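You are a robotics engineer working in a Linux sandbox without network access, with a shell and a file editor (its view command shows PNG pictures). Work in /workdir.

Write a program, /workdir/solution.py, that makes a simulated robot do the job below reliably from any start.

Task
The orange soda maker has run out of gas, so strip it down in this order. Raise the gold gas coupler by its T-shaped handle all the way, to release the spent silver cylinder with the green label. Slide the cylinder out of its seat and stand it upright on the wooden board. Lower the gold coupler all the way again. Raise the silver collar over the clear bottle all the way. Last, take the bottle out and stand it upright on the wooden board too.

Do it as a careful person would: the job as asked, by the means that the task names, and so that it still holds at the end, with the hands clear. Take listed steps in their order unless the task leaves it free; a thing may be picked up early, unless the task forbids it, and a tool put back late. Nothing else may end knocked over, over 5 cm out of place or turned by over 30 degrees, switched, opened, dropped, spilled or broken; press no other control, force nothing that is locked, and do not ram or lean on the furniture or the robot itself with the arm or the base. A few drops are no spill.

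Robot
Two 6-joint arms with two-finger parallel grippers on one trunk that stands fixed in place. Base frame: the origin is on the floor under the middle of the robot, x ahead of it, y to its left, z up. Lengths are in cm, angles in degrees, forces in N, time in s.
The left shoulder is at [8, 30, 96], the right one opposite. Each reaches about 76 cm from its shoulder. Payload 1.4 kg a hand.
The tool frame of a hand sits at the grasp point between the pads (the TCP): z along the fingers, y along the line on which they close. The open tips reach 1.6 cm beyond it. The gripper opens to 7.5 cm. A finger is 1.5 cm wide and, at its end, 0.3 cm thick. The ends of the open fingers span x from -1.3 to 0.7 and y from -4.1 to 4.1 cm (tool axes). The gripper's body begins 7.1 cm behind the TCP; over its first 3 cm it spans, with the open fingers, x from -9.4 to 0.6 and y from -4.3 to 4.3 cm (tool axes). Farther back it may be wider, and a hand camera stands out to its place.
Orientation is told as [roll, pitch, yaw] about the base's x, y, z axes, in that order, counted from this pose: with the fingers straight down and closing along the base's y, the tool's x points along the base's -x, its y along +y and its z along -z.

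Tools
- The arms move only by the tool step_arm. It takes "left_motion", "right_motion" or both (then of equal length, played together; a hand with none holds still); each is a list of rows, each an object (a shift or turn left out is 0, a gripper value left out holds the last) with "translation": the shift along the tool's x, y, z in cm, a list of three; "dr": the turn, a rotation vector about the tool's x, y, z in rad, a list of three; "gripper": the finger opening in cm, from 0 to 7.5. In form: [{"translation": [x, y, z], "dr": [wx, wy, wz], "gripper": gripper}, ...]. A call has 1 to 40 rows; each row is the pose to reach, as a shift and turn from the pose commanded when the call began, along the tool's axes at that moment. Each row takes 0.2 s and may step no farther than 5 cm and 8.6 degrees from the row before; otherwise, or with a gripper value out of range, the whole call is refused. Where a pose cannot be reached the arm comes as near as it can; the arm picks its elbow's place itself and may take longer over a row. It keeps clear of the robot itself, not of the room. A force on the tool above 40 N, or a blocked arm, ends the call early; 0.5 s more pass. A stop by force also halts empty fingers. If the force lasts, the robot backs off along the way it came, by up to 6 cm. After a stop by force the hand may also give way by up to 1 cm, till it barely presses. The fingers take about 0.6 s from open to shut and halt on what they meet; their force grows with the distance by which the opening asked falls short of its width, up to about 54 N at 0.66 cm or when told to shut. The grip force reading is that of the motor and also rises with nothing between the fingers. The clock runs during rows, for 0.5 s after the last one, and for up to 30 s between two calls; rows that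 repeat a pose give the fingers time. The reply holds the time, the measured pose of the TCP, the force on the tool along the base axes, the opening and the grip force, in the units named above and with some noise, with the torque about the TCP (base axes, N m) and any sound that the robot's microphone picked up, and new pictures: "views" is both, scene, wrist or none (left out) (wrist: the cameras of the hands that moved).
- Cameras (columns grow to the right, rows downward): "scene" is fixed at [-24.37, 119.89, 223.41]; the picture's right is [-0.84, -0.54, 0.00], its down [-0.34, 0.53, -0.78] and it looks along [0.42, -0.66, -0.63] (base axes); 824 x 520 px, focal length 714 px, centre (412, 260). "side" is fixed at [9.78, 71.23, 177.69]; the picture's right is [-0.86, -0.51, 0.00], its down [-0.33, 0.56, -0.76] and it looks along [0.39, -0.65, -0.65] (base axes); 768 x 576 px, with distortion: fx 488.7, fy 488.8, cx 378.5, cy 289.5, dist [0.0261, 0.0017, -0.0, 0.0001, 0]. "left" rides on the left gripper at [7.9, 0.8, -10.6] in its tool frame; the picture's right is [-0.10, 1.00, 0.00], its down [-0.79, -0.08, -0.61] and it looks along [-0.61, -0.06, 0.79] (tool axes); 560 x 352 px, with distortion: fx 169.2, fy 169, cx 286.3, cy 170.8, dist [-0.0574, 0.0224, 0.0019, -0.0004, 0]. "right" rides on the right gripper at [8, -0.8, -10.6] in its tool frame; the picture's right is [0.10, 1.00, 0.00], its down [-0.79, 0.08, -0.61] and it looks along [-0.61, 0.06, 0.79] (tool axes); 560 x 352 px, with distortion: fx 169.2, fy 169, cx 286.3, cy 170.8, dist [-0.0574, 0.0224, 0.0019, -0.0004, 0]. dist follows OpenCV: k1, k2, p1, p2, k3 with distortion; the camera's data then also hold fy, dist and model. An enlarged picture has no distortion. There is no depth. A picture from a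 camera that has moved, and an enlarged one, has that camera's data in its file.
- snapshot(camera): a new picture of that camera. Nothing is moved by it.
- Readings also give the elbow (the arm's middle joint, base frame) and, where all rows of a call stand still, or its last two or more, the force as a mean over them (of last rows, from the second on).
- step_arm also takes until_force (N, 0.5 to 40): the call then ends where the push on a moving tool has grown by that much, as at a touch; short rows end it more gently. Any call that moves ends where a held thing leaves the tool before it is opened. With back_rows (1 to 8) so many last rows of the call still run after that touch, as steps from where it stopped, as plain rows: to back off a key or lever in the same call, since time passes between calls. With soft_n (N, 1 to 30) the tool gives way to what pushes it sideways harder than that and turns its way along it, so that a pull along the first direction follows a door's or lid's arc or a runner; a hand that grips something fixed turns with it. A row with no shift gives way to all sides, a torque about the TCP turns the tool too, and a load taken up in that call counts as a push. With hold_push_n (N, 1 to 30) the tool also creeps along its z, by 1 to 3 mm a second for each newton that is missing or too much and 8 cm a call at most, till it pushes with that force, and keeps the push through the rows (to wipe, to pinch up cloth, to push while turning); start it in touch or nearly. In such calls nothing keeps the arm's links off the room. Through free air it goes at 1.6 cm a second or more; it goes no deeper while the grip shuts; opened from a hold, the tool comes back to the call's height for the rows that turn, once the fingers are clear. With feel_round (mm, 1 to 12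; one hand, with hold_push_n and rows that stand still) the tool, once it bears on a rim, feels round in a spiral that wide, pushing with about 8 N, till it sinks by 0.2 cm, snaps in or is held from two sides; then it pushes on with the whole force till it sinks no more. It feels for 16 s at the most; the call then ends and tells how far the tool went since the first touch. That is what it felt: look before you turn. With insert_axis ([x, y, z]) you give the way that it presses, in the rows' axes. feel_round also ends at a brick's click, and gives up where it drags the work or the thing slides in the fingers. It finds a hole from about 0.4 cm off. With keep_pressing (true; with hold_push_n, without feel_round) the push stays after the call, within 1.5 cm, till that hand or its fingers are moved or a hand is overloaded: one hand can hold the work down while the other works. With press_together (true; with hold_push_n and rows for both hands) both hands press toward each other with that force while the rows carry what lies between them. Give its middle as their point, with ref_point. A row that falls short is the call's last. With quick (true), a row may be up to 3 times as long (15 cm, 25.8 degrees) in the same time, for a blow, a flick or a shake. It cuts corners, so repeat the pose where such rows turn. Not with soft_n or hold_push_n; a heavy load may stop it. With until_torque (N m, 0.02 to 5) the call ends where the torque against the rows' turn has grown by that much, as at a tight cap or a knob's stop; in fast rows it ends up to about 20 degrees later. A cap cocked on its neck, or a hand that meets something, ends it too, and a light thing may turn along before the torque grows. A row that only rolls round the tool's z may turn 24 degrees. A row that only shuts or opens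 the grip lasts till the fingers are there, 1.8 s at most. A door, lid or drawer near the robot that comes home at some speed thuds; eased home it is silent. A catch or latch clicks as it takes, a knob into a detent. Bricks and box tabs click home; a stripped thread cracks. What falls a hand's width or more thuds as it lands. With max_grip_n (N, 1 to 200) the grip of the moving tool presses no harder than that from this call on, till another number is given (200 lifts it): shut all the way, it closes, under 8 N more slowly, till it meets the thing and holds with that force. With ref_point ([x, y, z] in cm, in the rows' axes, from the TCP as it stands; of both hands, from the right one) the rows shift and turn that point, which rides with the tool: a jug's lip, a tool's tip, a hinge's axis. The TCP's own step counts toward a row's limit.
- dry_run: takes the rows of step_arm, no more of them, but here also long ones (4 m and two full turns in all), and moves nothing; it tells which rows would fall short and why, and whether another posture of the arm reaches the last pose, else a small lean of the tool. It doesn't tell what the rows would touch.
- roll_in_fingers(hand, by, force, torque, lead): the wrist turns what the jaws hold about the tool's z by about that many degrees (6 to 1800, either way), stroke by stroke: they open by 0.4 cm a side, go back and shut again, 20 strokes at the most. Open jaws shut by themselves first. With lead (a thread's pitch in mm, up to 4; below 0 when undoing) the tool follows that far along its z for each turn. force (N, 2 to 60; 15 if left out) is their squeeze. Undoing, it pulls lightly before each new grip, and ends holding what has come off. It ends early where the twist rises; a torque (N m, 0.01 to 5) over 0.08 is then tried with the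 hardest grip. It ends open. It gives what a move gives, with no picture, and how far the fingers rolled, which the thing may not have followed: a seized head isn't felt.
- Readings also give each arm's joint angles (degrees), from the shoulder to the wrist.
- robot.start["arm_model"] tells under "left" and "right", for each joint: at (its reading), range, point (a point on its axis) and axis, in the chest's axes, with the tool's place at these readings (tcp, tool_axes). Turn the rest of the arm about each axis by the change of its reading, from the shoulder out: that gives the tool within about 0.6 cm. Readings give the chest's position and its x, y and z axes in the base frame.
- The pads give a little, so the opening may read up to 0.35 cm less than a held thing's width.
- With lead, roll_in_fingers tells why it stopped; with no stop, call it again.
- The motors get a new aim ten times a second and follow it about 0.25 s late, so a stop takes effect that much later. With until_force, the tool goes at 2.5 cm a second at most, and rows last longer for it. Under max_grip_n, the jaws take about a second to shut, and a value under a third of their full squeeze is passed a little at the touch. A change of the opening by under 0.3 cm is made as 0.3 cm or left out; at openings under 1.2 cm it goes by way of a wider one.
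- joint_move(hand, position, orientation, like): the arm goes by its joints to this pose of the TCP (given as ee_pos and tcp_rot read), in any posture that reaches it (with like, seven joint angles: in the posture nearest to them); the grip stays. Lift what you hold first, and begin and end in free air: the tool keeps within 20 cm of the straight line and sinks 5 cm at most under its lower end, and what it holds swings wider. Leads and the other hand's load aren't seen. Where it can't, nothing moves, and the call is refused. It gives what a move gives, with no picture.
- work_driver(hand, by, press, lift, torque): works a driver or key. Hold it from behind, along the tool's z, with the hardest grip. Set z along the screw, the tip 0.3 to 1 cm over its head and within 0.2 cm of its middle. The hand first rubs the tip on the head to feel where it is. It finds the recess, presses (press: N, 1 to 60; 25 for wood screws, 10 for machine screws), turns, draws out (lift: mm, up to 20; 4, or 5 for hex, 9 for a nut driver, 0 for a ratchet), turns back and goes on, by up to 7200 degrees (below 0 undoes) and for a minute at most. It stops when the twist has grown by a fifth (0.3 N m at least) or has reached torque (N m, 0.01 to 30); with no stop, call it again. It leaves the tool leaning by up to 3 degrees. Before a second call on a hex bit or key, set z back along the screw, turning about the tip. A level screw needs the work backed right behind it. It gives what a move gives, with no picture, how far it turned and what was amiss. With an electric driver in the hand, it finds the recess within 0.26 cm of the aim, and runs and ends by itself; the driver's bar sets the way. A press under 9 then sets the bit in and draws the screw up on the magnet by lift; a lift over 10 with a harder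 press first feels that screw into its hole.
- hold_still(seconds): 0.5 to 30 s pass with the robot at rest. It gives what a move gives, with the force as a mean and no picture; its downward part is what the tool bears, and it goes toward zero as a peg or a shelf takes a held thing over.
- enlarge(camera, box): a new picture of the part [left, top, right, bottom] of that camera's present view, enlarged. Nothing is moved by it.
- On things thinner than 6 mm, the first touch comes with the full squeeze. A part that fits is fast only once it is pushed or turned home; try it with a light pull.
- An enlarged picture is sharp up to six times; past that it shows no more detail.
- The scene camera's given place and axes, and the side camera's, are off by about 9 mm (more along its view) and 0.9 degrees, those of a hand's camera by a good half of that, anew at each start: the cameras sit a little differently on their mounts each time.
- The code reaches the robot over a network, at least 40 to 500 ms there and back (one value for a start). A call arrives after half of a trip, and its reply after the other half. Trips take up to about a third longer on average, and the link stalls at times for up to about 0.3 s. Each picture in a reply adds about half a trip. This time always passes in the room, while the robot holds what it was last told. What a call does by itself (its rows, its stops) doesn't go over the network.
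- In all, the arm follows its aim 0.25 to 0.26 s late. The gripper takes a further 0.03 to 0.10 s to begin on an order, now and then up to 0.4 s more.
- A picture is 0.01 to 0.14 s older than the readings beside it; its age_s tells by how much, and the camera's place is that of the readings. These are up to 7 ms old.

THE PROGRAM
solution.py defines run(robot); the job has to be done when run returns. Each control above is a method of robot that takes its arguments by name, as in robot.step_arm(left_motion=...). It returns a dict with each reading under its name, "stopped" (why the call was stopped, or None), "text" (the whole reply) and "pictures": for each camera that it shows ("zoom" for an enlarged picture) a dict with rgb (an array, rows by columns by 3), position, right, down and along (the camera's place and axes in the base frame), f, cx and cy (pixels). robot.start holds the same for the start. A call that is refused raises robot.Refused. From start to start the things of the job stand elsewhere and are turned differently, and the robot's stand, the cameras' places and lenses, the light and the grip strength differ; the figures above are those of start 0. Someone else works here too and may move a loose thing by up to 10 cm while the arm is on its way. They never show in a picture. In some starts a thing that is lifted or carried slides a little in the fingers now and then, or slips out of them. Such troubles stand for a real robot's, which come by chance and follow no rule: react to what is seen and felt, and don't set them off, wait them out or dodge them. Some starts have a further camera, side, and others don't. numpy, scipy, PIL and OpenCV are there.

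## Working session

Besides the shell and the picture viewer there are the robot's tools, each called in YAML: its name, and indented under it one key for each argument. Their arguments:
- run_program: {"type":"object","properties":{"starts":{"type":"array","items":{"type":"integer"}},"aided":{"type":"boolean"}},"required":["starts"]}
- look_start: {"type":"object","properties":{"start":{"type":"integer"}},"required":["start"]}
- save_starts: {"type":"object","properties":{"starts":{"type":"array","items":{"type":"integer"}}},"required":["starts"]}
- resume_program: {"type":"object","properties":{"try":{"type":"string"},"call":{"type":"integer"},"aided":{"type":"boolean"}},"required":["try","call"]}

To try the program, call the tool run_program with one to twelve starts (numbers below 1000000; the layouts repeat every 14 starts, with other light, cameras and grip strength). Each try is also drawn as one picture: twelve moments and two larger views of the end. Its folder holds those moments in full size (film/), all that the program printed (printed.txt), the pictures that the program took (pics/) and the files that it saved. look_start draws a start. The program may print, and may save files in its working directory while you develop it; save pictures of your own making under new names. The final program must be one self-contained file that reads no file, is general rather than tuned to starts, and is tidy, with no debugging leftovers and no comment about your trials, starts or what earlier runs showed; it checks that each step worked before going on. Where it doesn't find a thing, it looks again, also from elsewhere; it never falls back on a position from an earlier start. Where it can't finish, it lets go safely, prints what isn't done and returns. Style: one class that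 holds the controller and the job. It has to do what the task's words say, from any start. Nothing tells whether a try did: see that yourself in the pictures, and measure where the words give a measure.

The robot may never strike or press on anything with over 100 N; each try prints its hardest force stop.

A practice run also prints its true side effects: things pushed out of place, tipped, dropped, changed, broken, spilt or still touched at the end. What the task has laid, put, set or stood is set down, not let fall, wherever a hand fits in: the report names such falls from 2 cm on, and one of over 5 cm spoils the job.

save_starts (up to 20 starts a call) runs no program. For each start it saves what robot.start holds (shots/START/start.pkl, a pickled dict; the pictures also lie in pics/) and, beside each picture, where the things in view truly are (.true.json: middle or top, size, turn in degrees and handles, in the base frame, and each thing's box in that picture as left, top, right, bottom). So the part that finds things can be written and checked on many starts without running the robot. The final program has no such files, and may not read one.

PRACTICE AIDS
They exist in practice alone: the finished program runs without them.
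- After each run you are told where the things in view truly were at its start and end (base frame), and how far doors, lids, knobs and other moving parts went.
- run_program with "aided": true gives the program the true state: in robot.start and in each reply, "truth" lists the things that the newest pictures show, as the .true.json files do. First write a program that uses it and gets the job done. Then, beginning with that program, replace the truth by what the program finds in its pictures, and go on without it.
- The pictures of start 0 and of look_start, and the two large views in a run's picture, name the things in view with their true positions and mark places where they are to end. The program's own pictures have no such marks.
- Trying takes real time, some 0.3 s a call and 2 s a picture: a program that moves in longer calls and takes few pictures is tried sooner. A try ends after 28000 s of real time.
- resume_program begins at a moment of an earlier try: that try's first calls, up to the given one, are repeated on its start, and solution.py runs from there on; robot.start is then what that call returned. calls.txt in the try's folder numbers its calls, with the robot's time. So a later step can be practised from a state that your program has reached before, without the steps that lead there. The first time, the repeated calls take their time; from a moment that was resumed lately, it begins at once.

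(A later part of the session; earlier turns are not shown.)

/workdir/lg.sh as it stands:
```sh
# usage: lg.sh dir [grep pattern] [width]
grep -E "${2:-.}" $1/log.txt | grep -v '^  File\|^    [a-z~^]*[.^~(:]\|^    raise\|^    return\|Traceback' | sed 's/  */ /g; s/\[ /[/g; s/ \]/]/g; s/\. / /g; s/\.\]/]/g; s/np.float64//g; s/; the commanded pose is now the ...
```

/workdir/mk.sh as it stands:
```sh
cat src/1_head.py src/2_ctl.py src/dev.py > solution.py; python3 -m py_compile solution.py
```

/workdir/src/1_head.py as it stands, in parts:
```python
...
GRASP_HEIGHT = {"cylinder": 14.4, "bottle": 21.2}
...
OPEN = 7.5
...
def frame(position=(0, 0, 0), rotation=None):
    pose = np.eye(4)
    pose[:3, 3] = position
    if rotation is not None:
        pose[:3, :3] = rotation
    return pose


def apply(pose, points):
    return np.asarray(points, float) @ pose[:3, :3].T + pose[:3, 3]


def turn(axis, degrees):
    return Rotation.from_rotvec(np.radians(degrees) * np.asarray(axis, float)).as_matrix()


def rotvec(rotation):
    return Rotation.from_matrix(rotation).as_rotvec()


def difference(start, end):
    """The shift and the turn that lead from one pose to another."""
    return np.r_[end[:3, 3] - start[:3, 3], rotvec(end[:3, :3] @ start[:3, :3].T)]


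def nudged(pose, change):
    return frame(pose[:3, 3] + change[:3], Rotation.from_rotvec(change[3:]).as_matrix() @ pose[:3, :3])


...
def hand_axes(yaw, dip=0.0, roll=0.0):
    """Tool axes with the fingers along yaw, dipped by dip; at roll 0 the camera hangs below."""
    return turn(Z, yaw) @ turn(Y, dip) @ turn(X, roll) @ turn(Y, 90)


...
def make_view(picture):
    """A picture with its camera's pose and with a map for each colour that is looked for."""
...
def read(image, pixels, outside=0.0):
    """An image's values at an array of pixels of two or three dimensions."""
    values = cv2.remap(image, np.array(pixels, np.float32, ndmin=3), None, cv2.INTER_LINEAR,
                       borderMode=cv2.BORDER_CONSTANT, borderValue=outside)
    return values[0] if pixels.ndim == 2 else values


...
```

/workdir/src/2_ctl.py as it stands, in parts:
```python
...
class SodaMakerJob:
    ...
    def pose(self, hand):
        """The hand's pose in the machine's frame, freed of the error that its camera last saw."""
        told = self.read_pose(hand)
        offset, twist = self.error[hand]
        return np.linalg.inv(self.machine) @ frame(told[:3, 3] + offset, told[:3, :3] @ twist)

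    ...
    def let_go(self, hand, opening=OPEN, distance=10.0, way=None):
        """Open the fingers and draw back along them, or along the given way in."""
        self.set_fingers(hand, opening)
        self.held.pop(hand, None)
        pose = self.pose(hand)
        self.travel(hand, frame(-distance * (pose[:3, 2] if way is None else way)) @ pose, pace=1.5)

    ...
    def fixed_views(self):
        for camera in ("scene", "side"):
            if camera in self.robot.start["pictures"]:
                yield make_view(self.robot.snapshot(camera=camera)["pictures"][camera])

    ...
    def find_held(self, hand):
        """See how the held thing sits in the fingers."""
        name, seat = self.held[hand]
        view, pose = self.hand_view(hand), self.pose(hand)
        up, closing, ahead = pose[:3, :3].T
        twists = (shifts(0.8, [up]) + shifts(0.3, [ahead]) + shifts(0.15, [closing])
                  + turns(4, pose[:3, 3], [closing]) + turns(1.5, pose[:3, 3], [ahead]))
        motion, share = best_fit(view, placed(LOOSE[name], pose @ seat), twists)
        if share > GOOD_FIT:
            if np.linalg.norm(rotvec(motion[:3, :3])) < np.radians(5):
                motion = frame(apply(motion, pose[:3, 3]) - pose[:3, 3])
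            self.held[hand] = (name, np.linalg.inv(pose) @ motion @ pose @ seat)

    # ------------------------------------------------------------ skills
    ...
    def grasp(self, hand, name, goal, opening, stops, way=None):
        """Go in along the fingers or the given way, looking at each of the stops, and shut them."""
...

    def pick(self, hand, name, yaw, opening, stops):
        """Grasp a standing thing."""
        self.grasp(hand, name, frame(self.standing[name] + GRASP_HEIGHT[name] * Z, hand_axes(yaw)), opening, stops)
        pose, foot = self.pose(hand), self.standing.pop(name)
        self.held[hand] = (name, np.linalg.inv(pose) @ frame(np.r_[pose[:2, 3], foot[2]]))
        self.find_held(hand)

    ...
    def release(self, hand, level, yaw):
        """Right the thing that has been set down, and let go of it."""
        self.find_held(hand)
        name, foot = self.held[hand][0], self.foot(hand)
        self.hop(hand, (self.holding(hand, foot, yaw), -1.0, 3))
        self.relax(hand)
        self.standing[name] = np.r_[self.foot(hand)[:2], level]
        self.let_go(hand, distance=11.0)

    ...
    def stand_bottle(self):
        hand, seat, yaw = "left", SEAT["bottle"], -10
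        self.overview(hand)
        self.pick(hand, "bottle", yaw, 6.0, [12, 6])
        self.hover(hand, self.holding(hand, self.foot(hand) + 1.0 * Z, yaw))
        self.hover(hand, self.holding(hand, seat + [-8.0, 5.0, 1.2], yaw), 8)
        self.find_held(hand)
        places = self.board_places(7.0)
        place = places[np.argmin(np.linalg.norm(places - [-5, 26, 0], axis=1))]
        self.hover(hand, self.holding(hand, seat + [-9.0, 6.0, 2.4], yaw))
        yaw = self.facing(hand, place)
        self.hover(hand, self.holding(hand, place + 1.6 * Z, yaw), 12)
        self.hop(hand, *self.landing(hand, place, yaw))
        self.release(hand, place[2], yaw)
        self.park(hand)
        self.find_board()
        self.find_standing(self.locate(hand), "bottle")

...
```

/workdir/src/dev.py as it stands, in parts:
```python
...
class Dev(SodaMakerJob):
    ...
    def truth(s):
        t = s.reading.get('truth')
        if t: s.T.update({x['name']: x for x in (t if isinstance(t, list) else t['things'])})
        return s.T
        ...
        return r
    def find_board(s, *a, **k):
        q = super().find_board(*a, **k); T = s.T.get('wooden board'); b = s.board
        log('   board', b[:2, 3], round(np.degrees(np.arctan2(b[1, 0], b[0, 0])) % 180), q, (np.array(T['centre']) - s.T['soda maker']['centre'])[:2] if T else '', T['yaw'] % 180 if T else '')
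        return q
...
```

View /workdir/runs/022_start4/film.png

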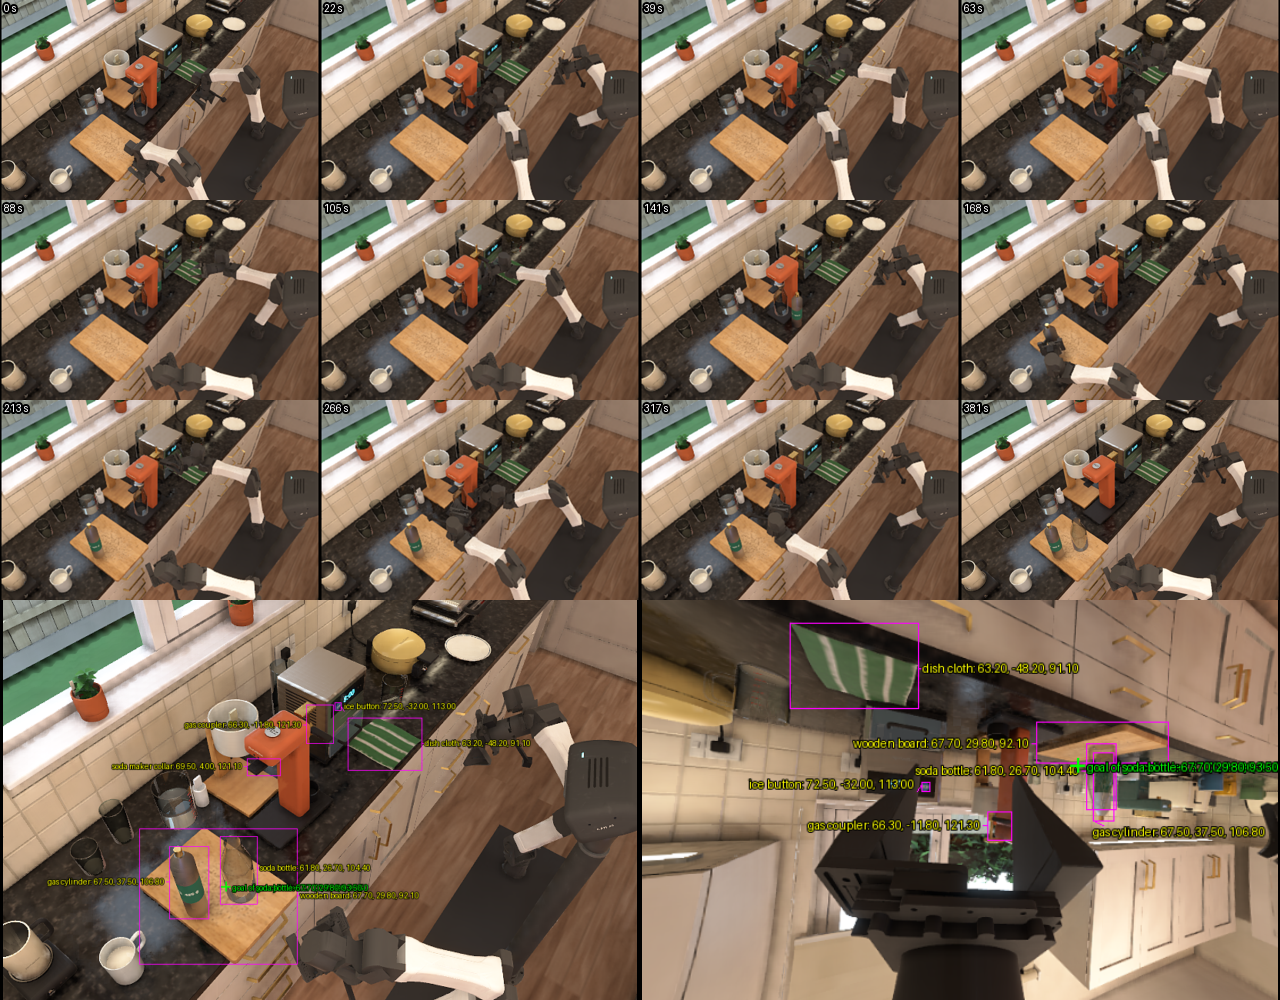

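```bash
cd /workdir && cp solution.py good_022.py; sh lg.sh runs/022_start4 '^[^0-9]|!!' 170 | tail -42; sh lg.sh runs/022_start1 'raised|done drive' 170
```

```text
>> drive left 4.5 right @154
 done drive | m[68.3 -3.7]t0 y0 cp -0.0 col 0.0 cyl[-0.8 41.2 2.2]t0 bot[0.3 6.2 1.5]t0
 fit169_33 share 0.61 moved [0.9 1.6 0.9] [-0.4 1.3 -4] 0.2s
>> find_slider left collar @169
 fit170_34 share 0.60 moved [0.2 0.4 0.6] [-0 1 -0.9] 0.1s
 raised {'coupler': 0.2147532199276087, 'collar': 4.458911881187636} | m[68.3 -3.7]t0 y0 cp -0.0 col 0.03 cyl[-0.8 41.2 2.2]t0 bot[0.3 6.2 1.5]t0
 fit172_35 share 0.60 moved [0.5 -0.3 0.7] [1.9 0.5 0] 0.2s
>> pick left bottle -10 6.0 @172
>> grasp left bottle 6.0 @172
 fit178_36 share 0.72 moved [-0.8 -0.5 -1.1] [-1.4 -2.1 1.1] 0.2s
 fit181_37 share 0.71 moved [0 0.2 -0.1] [-0.3 -0.7 0.2] 0.2s
 fit186_38 share 0.72 moved [0.2 0.1 -0.2] [-1.3 -3.2 -0] 0.0s
 done pick [0.2 6.2 1.4] | m[68.9 -3.5]t0 y-2 cp -0.0 col 0.03 cyl[-1.4 41 2.2]t0 bot[0.6 6 1.7]t1
 done hop [-0.6 6.7 1.6] | m[69 -3.4]t0 y-3 cp -0.0 col 0.04 cyl[-1.5 40.9 2.2]t0 bot[0.1 6.2 1.8]t2
 done hop [-0.8 6.7 1.7] | m[69.1 -3.4]t0 y-3 cp -0.0 col 0.04 cyl[-1.6 40.9 2.2]t0 bot[-0.2 6.3 1.8]t2
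 done hop [-0.7 6.7 1.9] | m[69.1 -3.4]t0 y-3 cp -0.0 col 0.04 cyl[-1.6 40.9 2.2]t0 bot[-0.1 6.2 1.8]t2
 done hop [-0.6 6.6 2] | m[69.1 -3.4]t0 y-3 cp -0.0 col 0.04 cyl[-1.6 40.9 2.2]t0 bot[-0.1 6.1 2]t2
 done hop [-0.4 6.5 2.5] | m[69.1 -3.4]t0 y-3 cp -0.0 col 0.04 cyl[-1.6 40.9 2.2]t0 bot[0 6.1 2.5]t1
 done hover {'cylinder': 12.7, 'bottle': 3.6} [-0.4 6.5 2.5] | m[69.1 -3.4]t0 y-3 cp -0.0 col 0.04 cyl[-1.6 40.9 2.2]t0 bot[0 6.1 2.5]t1
 done hop [-8.1 11 3.7] | m[69.1 -3.4]t0 y-3 cp -0.0 col 0.04 cyl[-1.6 40.9 2.2]t0 bot[-8 10.5 3.8]t1
 done hop [-8 11 3.5] | m[69.1 -3.4]t0 y-3 cp -0.0 col 0.04 cyl[-1.6 40.9 2.2]t0 bot[-8 10.5 3.8]t1
 done hop [-8.2 11.1 3.3] | m[69.1 -3.4]t0 y-3 cp -0.0 col 0.04 cyl[-1.6 40.9 2.2]t0 bot[-8 10.6 3.5]t1
 done hop [-8.3 11.3 2.8] | m[69.1 -3.4]t0 y-3 cp -0.0 col 0.04 cyl[-1.6 40.9 2.2]t0 bot[-8.1 10.7 3.2]t1
 done hover {'cylinder': 12.7, 'bottle': 1.2} [-8.3 11.3 2.8] | m[69.1 -3.4]t0 y-3 cp -0.0 col 0.04 cyl[-1.6 40.9 2.2]t0 bot[-8.1 10.7 3.2]t1
 fit196_39 share 0.87 moved [0.1 -0 0.2] [-1.6 -5.1 -0] 0.0s
 done hop [-9.6 12.6 2.6] | m[69.1 -3.4]t0 y-3 cp -0.0 col 0.04 cyl[-1.6 40.9 2.2]t0 bot[-10.1 12.1 2.5]t7
 done hop [-9.4 12.4 3.7] | m[69.1 -3.4]t0 y-3 cp -0.0 col 0.04 cyl[-1.6 40.9 2.2]t0 bot[-10.1 12.1 3.7]t6
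 done hover {'cylinder': 12.7, 'bottle': 2.7} [-9.4 12.4 3.7] | m[69.1 -3.4]t0 y-3 cp -0.0 col 0.04 cyl[-1.6 40.9 2.2]t0 bot[-10.1 12.1 3.7]t6
 done hop [-5.5 29.8 4.5] | m[69.1 -3.4]t0 y-3 cp -0.0 col 0.04 cyl[-1.6 40.9 2.2]t0 bot[-6.5 29.7 4.7]t4
 done hop [-5.6 29.9 4.4] | m[69.1 -3.4]t0 y-3 cp -0.0 col 0.04 cyl[-1.6 40.9 2.2]t0 bot[-6.6 29.7 4.5]t4
 done hop [-5.8 30 3.7] | m[69.1 -3.4]t0 y-3 cp -0.0 col 0.04 cyl[-1.6 40.9 2.2]t0 bot[-6.6 29.7 3.8]t5
 done hover {'cylinder': 12.7, 'bottle': 1.0} [-5.8 30 3.7] | m[69.1 -3.4]t0 y-3 cp -0.0 col 0.04 cyl[-1.6 40.9 2.2]t0 bot[-6.6 29.7 3.8]t5
 done hop [-5.1 30 2.3] | m[69.1 -3.4]t0 y-3 cp -0.0 col 0.04 cyl[-1.6 40.9 2.2]t0 bot[-6.3 29.8 2.5]t5
>> release left 2.2 -3.827924504414687 @202
 fit203_40 share 0.76 moved [-0.1 0.1 -0.4] [-0.1 2.3 0.1] 0.0s
 done hop [-5.2 30 1.9] | m[69.1 -3.4]t0 y-3 cp -0.0 col 0.04 cyl[-1.6 40.9 2.2]t0 bot[-6.3 29.8 2.5]t5
 done release | m[69.1 -3.4]t0 y-3 cp -0.0 col 0.04 cyl[-1.6 40.9 2.2]t0 bot[-7.3 30.1 2.2]t0
 fit209_41 share 0.74 moved [2.8 -0.2 1.9] [0.5 3.2 -1.1] 0.2s
 board [-5.44 34.04] 1 0.4469811672634549 [-1.4 33.2] 179.0
 fit210_42 share 0.72 moved [0.3 0.1 0.2] [0 0.3 -0.2] 0.2s
 fit210_43 share 0.55 moved [-1 -0.1 0] [0 0 0] 0.0s
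 standing [-6.2 29.9 2.2] | m[69.1 -3.4]t0 y-3 cp -0.0 col 0.04 cyl[-1.6 40.9 2.2]t0 bot[-7.3 30.1 2.2]t0
 done drive | m[57.9 -9.4]t0 y0 cp 5.2 col 4.5 cyl[0.1 -8.5 1.6]t0 bot[0 6.2 1.5]t0
 raised {'coupler': 5.2, 'collar': 0.0} | m[57.9 -9.4]t0 y0 cp 5.2 col 4.5 cyl[0.1 -8.5 1.6]t0 bot[0 6.2 1.5]t0
 done drive | m[58 -9.4]t0 y1 cp -0.0 col 4.5 cyl[9.7 41.3 2.2]t0 bot[-0.1 6.2 1.5]t0
 raised {'coupler': 0.2902264704993315, 'collar': 0.0} | m[58 -9.4]t0 y1 cp -0.0 col 4.5 cyl[9.7 41.3 2.2]t0 bot[-0.1 6.2 1.5]t0
 done drive | m[57.8 -9.8]t0 y3 cp -0.0 col 0.0 cyl[9.9 41.7 2.2]t0 bot[-0.3 6.1 1.5]t0
 raised {'coupler': 0.2902264704993315, 'collar': 4.257873636568039} | m[57.9 -9.9]t0 y3 cp -0.0 col 0.01 cyl[9.8 41.8 2.2]t0 bot[-0.4 6.2 1.5]t0
```

```bash
cd /workdir && sh lg.sh runs/022_start4 '^(17[5-9]|18[0-8]|20[2-7]) ' 190;  sh lg.sh runs/022_start1 '^(17[7-9]|18[0-8]) ' 190
```

```text
175 330s l n1 [-11.7 8.3 23.1] [-10 0 0] lag [0.2 -0.1 -0.2] F[2 -1 2] w6.02 | m[68.3 -3.7]t0 y0 cp -0.0 col 0.03 cyl[-0.8 41.2 2.2]t0 bot[0.3 6.2 1.5]t0
176 331s l n1 [-11.7 8.3 23.1] [-10 0 0] lag [0.1 -0.2 -0.5] F[0 1 2] w6.02 | m[68.3 -3.7]t0 y0 cp -0.0 col 0.03 cyl[-0.8 41.2 2.2]t0 bot[0.3 6.2 1.5]t0
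177 332s l n1 [-11.7 8.2 23] [-10 0 0] lag [0 -0.1 -0.7] F[4 -2 3] w6.02 | m[68.3 -3.7]t0 y0 cp -0.0 col 0.03 cyl[-0.8 41.2 2.2]t0 bot[0.3 6.2 1.5]t0
178 333s l n1 [-11.7 8.3 22.9] [-10 0 0] lag [-0 -0.1 -0.6] F[0 0 2] w6.02 | m[68.3 -3.7]t0 y0 cp -0.0 col 0.03 cyl[-0.8 41.2 2.2]t0 bot[0.3 6.2 1.5]t0
179 335s l n2 [-6.3 7.2 22.3] [-10 1 0] lag [0.3 -0.1 -0.2] F[-9 4 -3] w6.02 | m[68.3 -3.7]t0 y0 cp -0.0 col 0.03 cyl[-0.8 41.2 2.2]t0 bot[0.3 6.2 1.5]t0
180 336s l n1 [-5.8 7.3 22.8] [-10 0 0] lag [0.3 -0.1 -0.1] F[-2 2 0] w6.02 | m[68.3 -3.7]t0 y0 cp -0.0 col 0.03 cyl[-0.8 41.2 2.2]t0 bot[0.3 6.2 1.5]t0
181 337s l n1 [-5.8 7.3 22.8] [-10 0 0] lag [0.3 -0.1 -0.1] F[-4 2 -1] w6.02 | m[68.3 -3.7]t0 y0 cp -0.0 col 0.03 cyl[-0.8 41.2 2.2]t0 bot[0.3 6.2 1.5]t0
182 338s l n1 [-3.9 6.9 22.8] [-10 0 0] lag [0.2 -0.2 -0.1] F[-7 4 -2] w6.02 | m[68.3 -3.7]t0 y0 cp -0.0 col 0.03 cyl[-0.8 41.2 2.2]t0 bot[0.3 6.2 1.5]t0
183 340s l n5 [0 6.5 23.3] [-9 0 -1] lag [0.2 -0.4 -0.6] F[-11 7 -4] w6.02 | m[68.9 -3.5]t0 y-2 cp -0.0 col 0.03 cyl[-1.4 41 2.2]t0 bot[0.5 6.2 1.5]t0
184 341s l n1 [0 6.2 23] [-10 0 0] lag [0.2 -0.5 -0.7] F[-9 5 -2] w6.02 | m[68.9 -3.5]t0 y-2 cp -0.0 col 0.03 cyl[-1.4 41 2.2]t0 bot[0.5 6.2 1.5]t0
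185 343s l n1 [0 6.1 23] [-10 0 0] lag [0.2 -0.3 -0.8] F[-5 3 0] w4.14 | m[68.9 -3.5]t0 y-2 cp -0.0 col 0.03 cyl[-1.4 41 2.2]t0 bot[0.6 6 1.7]t1
186 344s l n1 [0 6.1 23] [-10 0 0] lag [0.2 -0.3 -0.8] F[-4 3 0] w4.14 | m[68.9 -3.5]t0 y-2 cp -0.0 col 0.03 cyl[-1.4 41 2.2]t0 bot[0.6 6 1.7]t1
187 345s l n3 [-0.1 6.3 23.2] [-10 2 0] lag [-0 -0.2 1.8] F[-2 1 -2] w4.14 | m[69 -3.4]t0 y-3 cp -0.0 col 0.04 cyl[-1.5 40.9 2.2]t0 bot[0.1 6.2 1.8]t2
188 346s l n2 [-0.2 6.2 23.3] [-10 2 1] lag [-0 -0.1 2.5] F[-14 8 -8] w4.14 | m[69.1 -3.4]t0 y-3 cp -0.0 col 0.04 cyl[-1.6 40.9 2.2]t0 bot[-0.2 6.3 1.8]t2
202 369s l n12 [-5.6 29.8 23.6] [-4 5 1] lag [0.2 -0 -0.9] F[-4 1 0] w4.14 | m[69.1 -3.4]t0 y-3 cp -0.0 col 0.04 cyl[-1.6 40.9 2.2]t0 bot[-6.3 29.8 2.5]t5
203 370s l n1 [-5.6 29.8 23.6] [-4 5 1] lag [0.2 -0 -0.9] F[-3 -1 0] w4.14 | m[69.1 -3.4]t0 y-3 cp -0.0 col 0.04 cyl[-1.6 40.9 2.2]t0 bot[-6.3 29.8 2.5]t5
204 371s l n3 [-5.6 29.8 23.6] [-4 5 1] lag [0.2 0 -0.8] F[-5 0 -2] w4.14 | m[69.1 -3.4]t0 y-3 cp -0.0 col 0.04 cyl[-1.6 40.9 2.2]t0 bot[-6.3 29.8 2.5]t5
205 372s l n1 [-5.6 29.8 23.7] [-4 5 1] lag [0 0 -0] F[0 -1 -1] w4.14 | m[69.1 -3.4]t0 y-3 cp -0.0 col 0.04 cyl[-1.6 40.9 2.2]t0 bot[-6.3 29.8 2.5]t5
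206 374s l n1 [-5.6 29.8 23.7] [-4 5 1] lag [0 0 -0] F[1 -1 -1] w7.50 | m[69.1 -3.4]t0 y-3 cp -0.0 col 0.04 cyl[-1.6 40.9 2.2]t0 bot[-7.6 30.1 2.2]t2
207 376s l n8 [-16.3 30.6 24.9] [-4 4 1] lag [-0.2 -0 -0.4] F[5 0 2] w7.50 | m[69.1 -3.4]t0 y-3 cp -0.0 col 0.04 cyl[-1.6 40.9 2.2]t0 bot[-7.3 30.1 2.2]t0
177 363s l n5 [-11.7 8.6 22.7] [-10 1 0] lag [0 -0.3 0.2] F[-4 4 -2] w5.97 | m[57.9 -9.9]t0 y3 cp -0.0 col 0.01 cyl[9.8 41.8 2.2]t0 bot[-0.4 6.2 1.5]t0
178 365s l n1 [-11.7 8.1 23.1] [-10 0 0] lag [-0 -0.2 -0.1] F[-1 3 0] w5.97 | m[57.9 -9.9]t0 y3 cp -0.0 col 0.01 cyl[9.8 41.8 2.2]t0 bot[-0.4 6.2 1.5]t0
179 366s l n1 [-11.7 8.2 23.1] [-10 0 0] lag [-0.1 -0.1 -0.4] F[1 -1 2] w5.97 | m[57.9 -9.9]t0 y3 cp -0.0 col 0.01 cyl[9.8 41.8 2.2]t0 bot[-0.4 6.2 1.5]t0
180 367s l n1 [-11.8 8.2 22.8] [-10 0 0] lag [-0.1 -0 -0.4] F[3 -3 1] w5.97 | m[57.9 -9.9]t0 y3 cp -0.0 col 0.01 cyl[9.8 41.8 2.2]t0 bot[-0.4 6.2 1.5]t0
181 368s l n1 [-11.8 8.2 22.8] [-10 0 0] lag [-0.1 -0 -0.4] F[0 0 0] w5.97 | m[57.9 -9.9]t0 y3 cp -0.0 col 0.01 cyl[9.8 41.8 2.2]t0 bot[-0.4 6.2 1.5]t0
182 370s l n2 [-6.3 7.3 22.5] [-10 1 0] lag [0.2 -0.1 -0.1] F[-6 6 -4] w5.97 | m[57.9 -9.9]t0 y3 cp -0.0 col 0.01 cyl[9.8 41.8 2.2]t0 bot[-0.4 6.2 1.5]t0
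183 371s l n1 [-5.9 7.2 22.8] [-10 0 0] lag [0.2 -0 -0.1] F[-4 2 -1] w5.97 | m[57.9 -9.9]t0 y3 cp -0.0 col 0.01 cyl[9.8 41.8 2.2]t0 bot[-0.4 6.2 1.5]t0
184 372s l n1 [-5.9 7.2 22.8] [-10 0 0] lag [0.2 -0 -0.1] F[-3 2 -1] w5.97 | m[57.9 -9.9]t0 y3 cp -0.0 col 0.01 cyl[9.8 41.8 2.2]t0 bot[-0.4 6.2 1.5]t0
185 374s l n2 [-4.1 7 22.8] [-10 0 0] lag [0.4 -0.1 -0.2] F[-6 5 -2] w5.97 | m[57.9 -9.9]t0 y3 cp -0.0 col 0.01 cyl[9.8 41.8 2.2]t0 bot[-0.4 6.2 1.5]t0
186 376s l n5 [0.1 6.6 23.1] [-9 0 0] lag [0.3 -0.5 -0.5] F[-7 5 -1] w5.97 | m[58.3 -9.8]t0 y2 cp -0.0 col 0.01 cyl[9.4 41.7 2.2]t0 bot[-0.2 6.2 1.5]t0
187 377s l n1 [0 6.4 23.1] [-9 0 0] lag [0.2 -0.7 -0.7] F[-8 6 -2] w5.97 | m[58.3 -9.8]t0 y2 cp -0.0 col 0.01 cyl[9.4 41.7 2.2]t0 bot[-0.2 6.2 1.5]t0
188 378s l n1 [0.1 6.5 23.1] [-9 0 0] lag [0.1 -1 -1] F[-2 0 0] w5.97 | m[58.3 -9.8]t0 y2 cp -0.0 col 0.01 cyl[9.4 41.7 2.2]t0 bot[-0.1 6.2 1.5]t0
```

View /workdir/runs/022_start4/fit186_38.jpg

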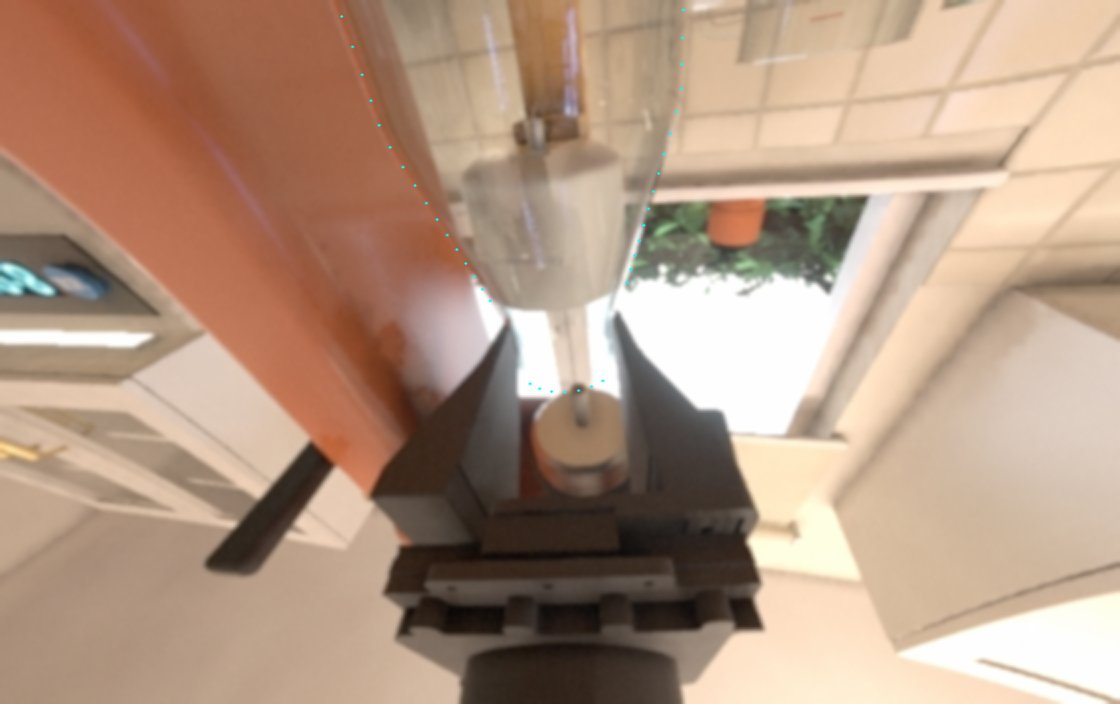

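```bash
cd /workdir && python - <<'EOF'
p='src/2_ctl.py'; s=open(p).read()
s=s.replace('''            if np.linalg.norm(rotvec(motion[:3, :3])) < np.radians(5):
                motion = frame(apply(motion, pose[:3, 3]) - pose[:3, 3])
            self.held[hand] = (name, np.linalg.inv(pose) @ motion @ pose @ seat)
''','''            change = difference(pose, motion @ pose)
            change[3:] *= max(0, 1 - np.radians(4) / np.linalg.norm(change[3:]))
            self.held[hand] = (name, np.linalg.inv(pose) @ nudged(pose, change) @ seat)
''')
s=s.replace('''    def pick(self, hand, name, yaw, opening, stops):
        """Grasp a standing thing."""
        self.grasp(hand, name, frame(self.standing[name] + GRASP_HEIGHT[name] * Z, hand_axes(yaw)), opening, stops)
''','''    def pick(self, hand, name, yaw, opening, stops, dip=0.0):
        """Grasp a standing thing."""
        goal = frame(self.standing[name] + GRASP_HEIGHT[name] * Z, hand_axes(yaw, dip))
        self.grasp(hand, name, goal, opening, stops, turn(Z, yaw) @ X)
''')
s=s.replace('self.pick(hand, "bottle", yaw, 6.0, [12, 6])','self.pick(hand, "bottle", yaw, 6.0, [12, 6], dip=-12)')
s=s.replace("self.let_go(hand, distance=11.0)","self.let_go(hand, OPEN, 11.0, turn(Z, yaw) @ X)")
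open(p,'w').write(s)
p='src/dev.py'; s=open(p).read()
s=s.replace('''        q = super().find_board(*a, **k);''','''        list(s.fixed_views()); q = super().find_board(*a, **k);''')
s=s.replace('''    def find_board(s,''','''    def fixed_views(s):
        for camera in ("scene", "side"):
            if camera in s.robot.start["pictures"]:
                r = s.robot.snapshot(camera=camera); pic = r["pictures"][camera]
                if r.get('truth'): s.reading['truth'] = r['truth']; s.truth()
                pickle.dump(dict(pic=pic, T=dict(s.T)), open('fix%03d_%s.pkl' % (s.n, camera), 'wb'))
                yield make_view(pic)
    def find_board(s,''')
open(p,'w').write(s)
EOF
sh mk.sh
```

```text
(no output)
```

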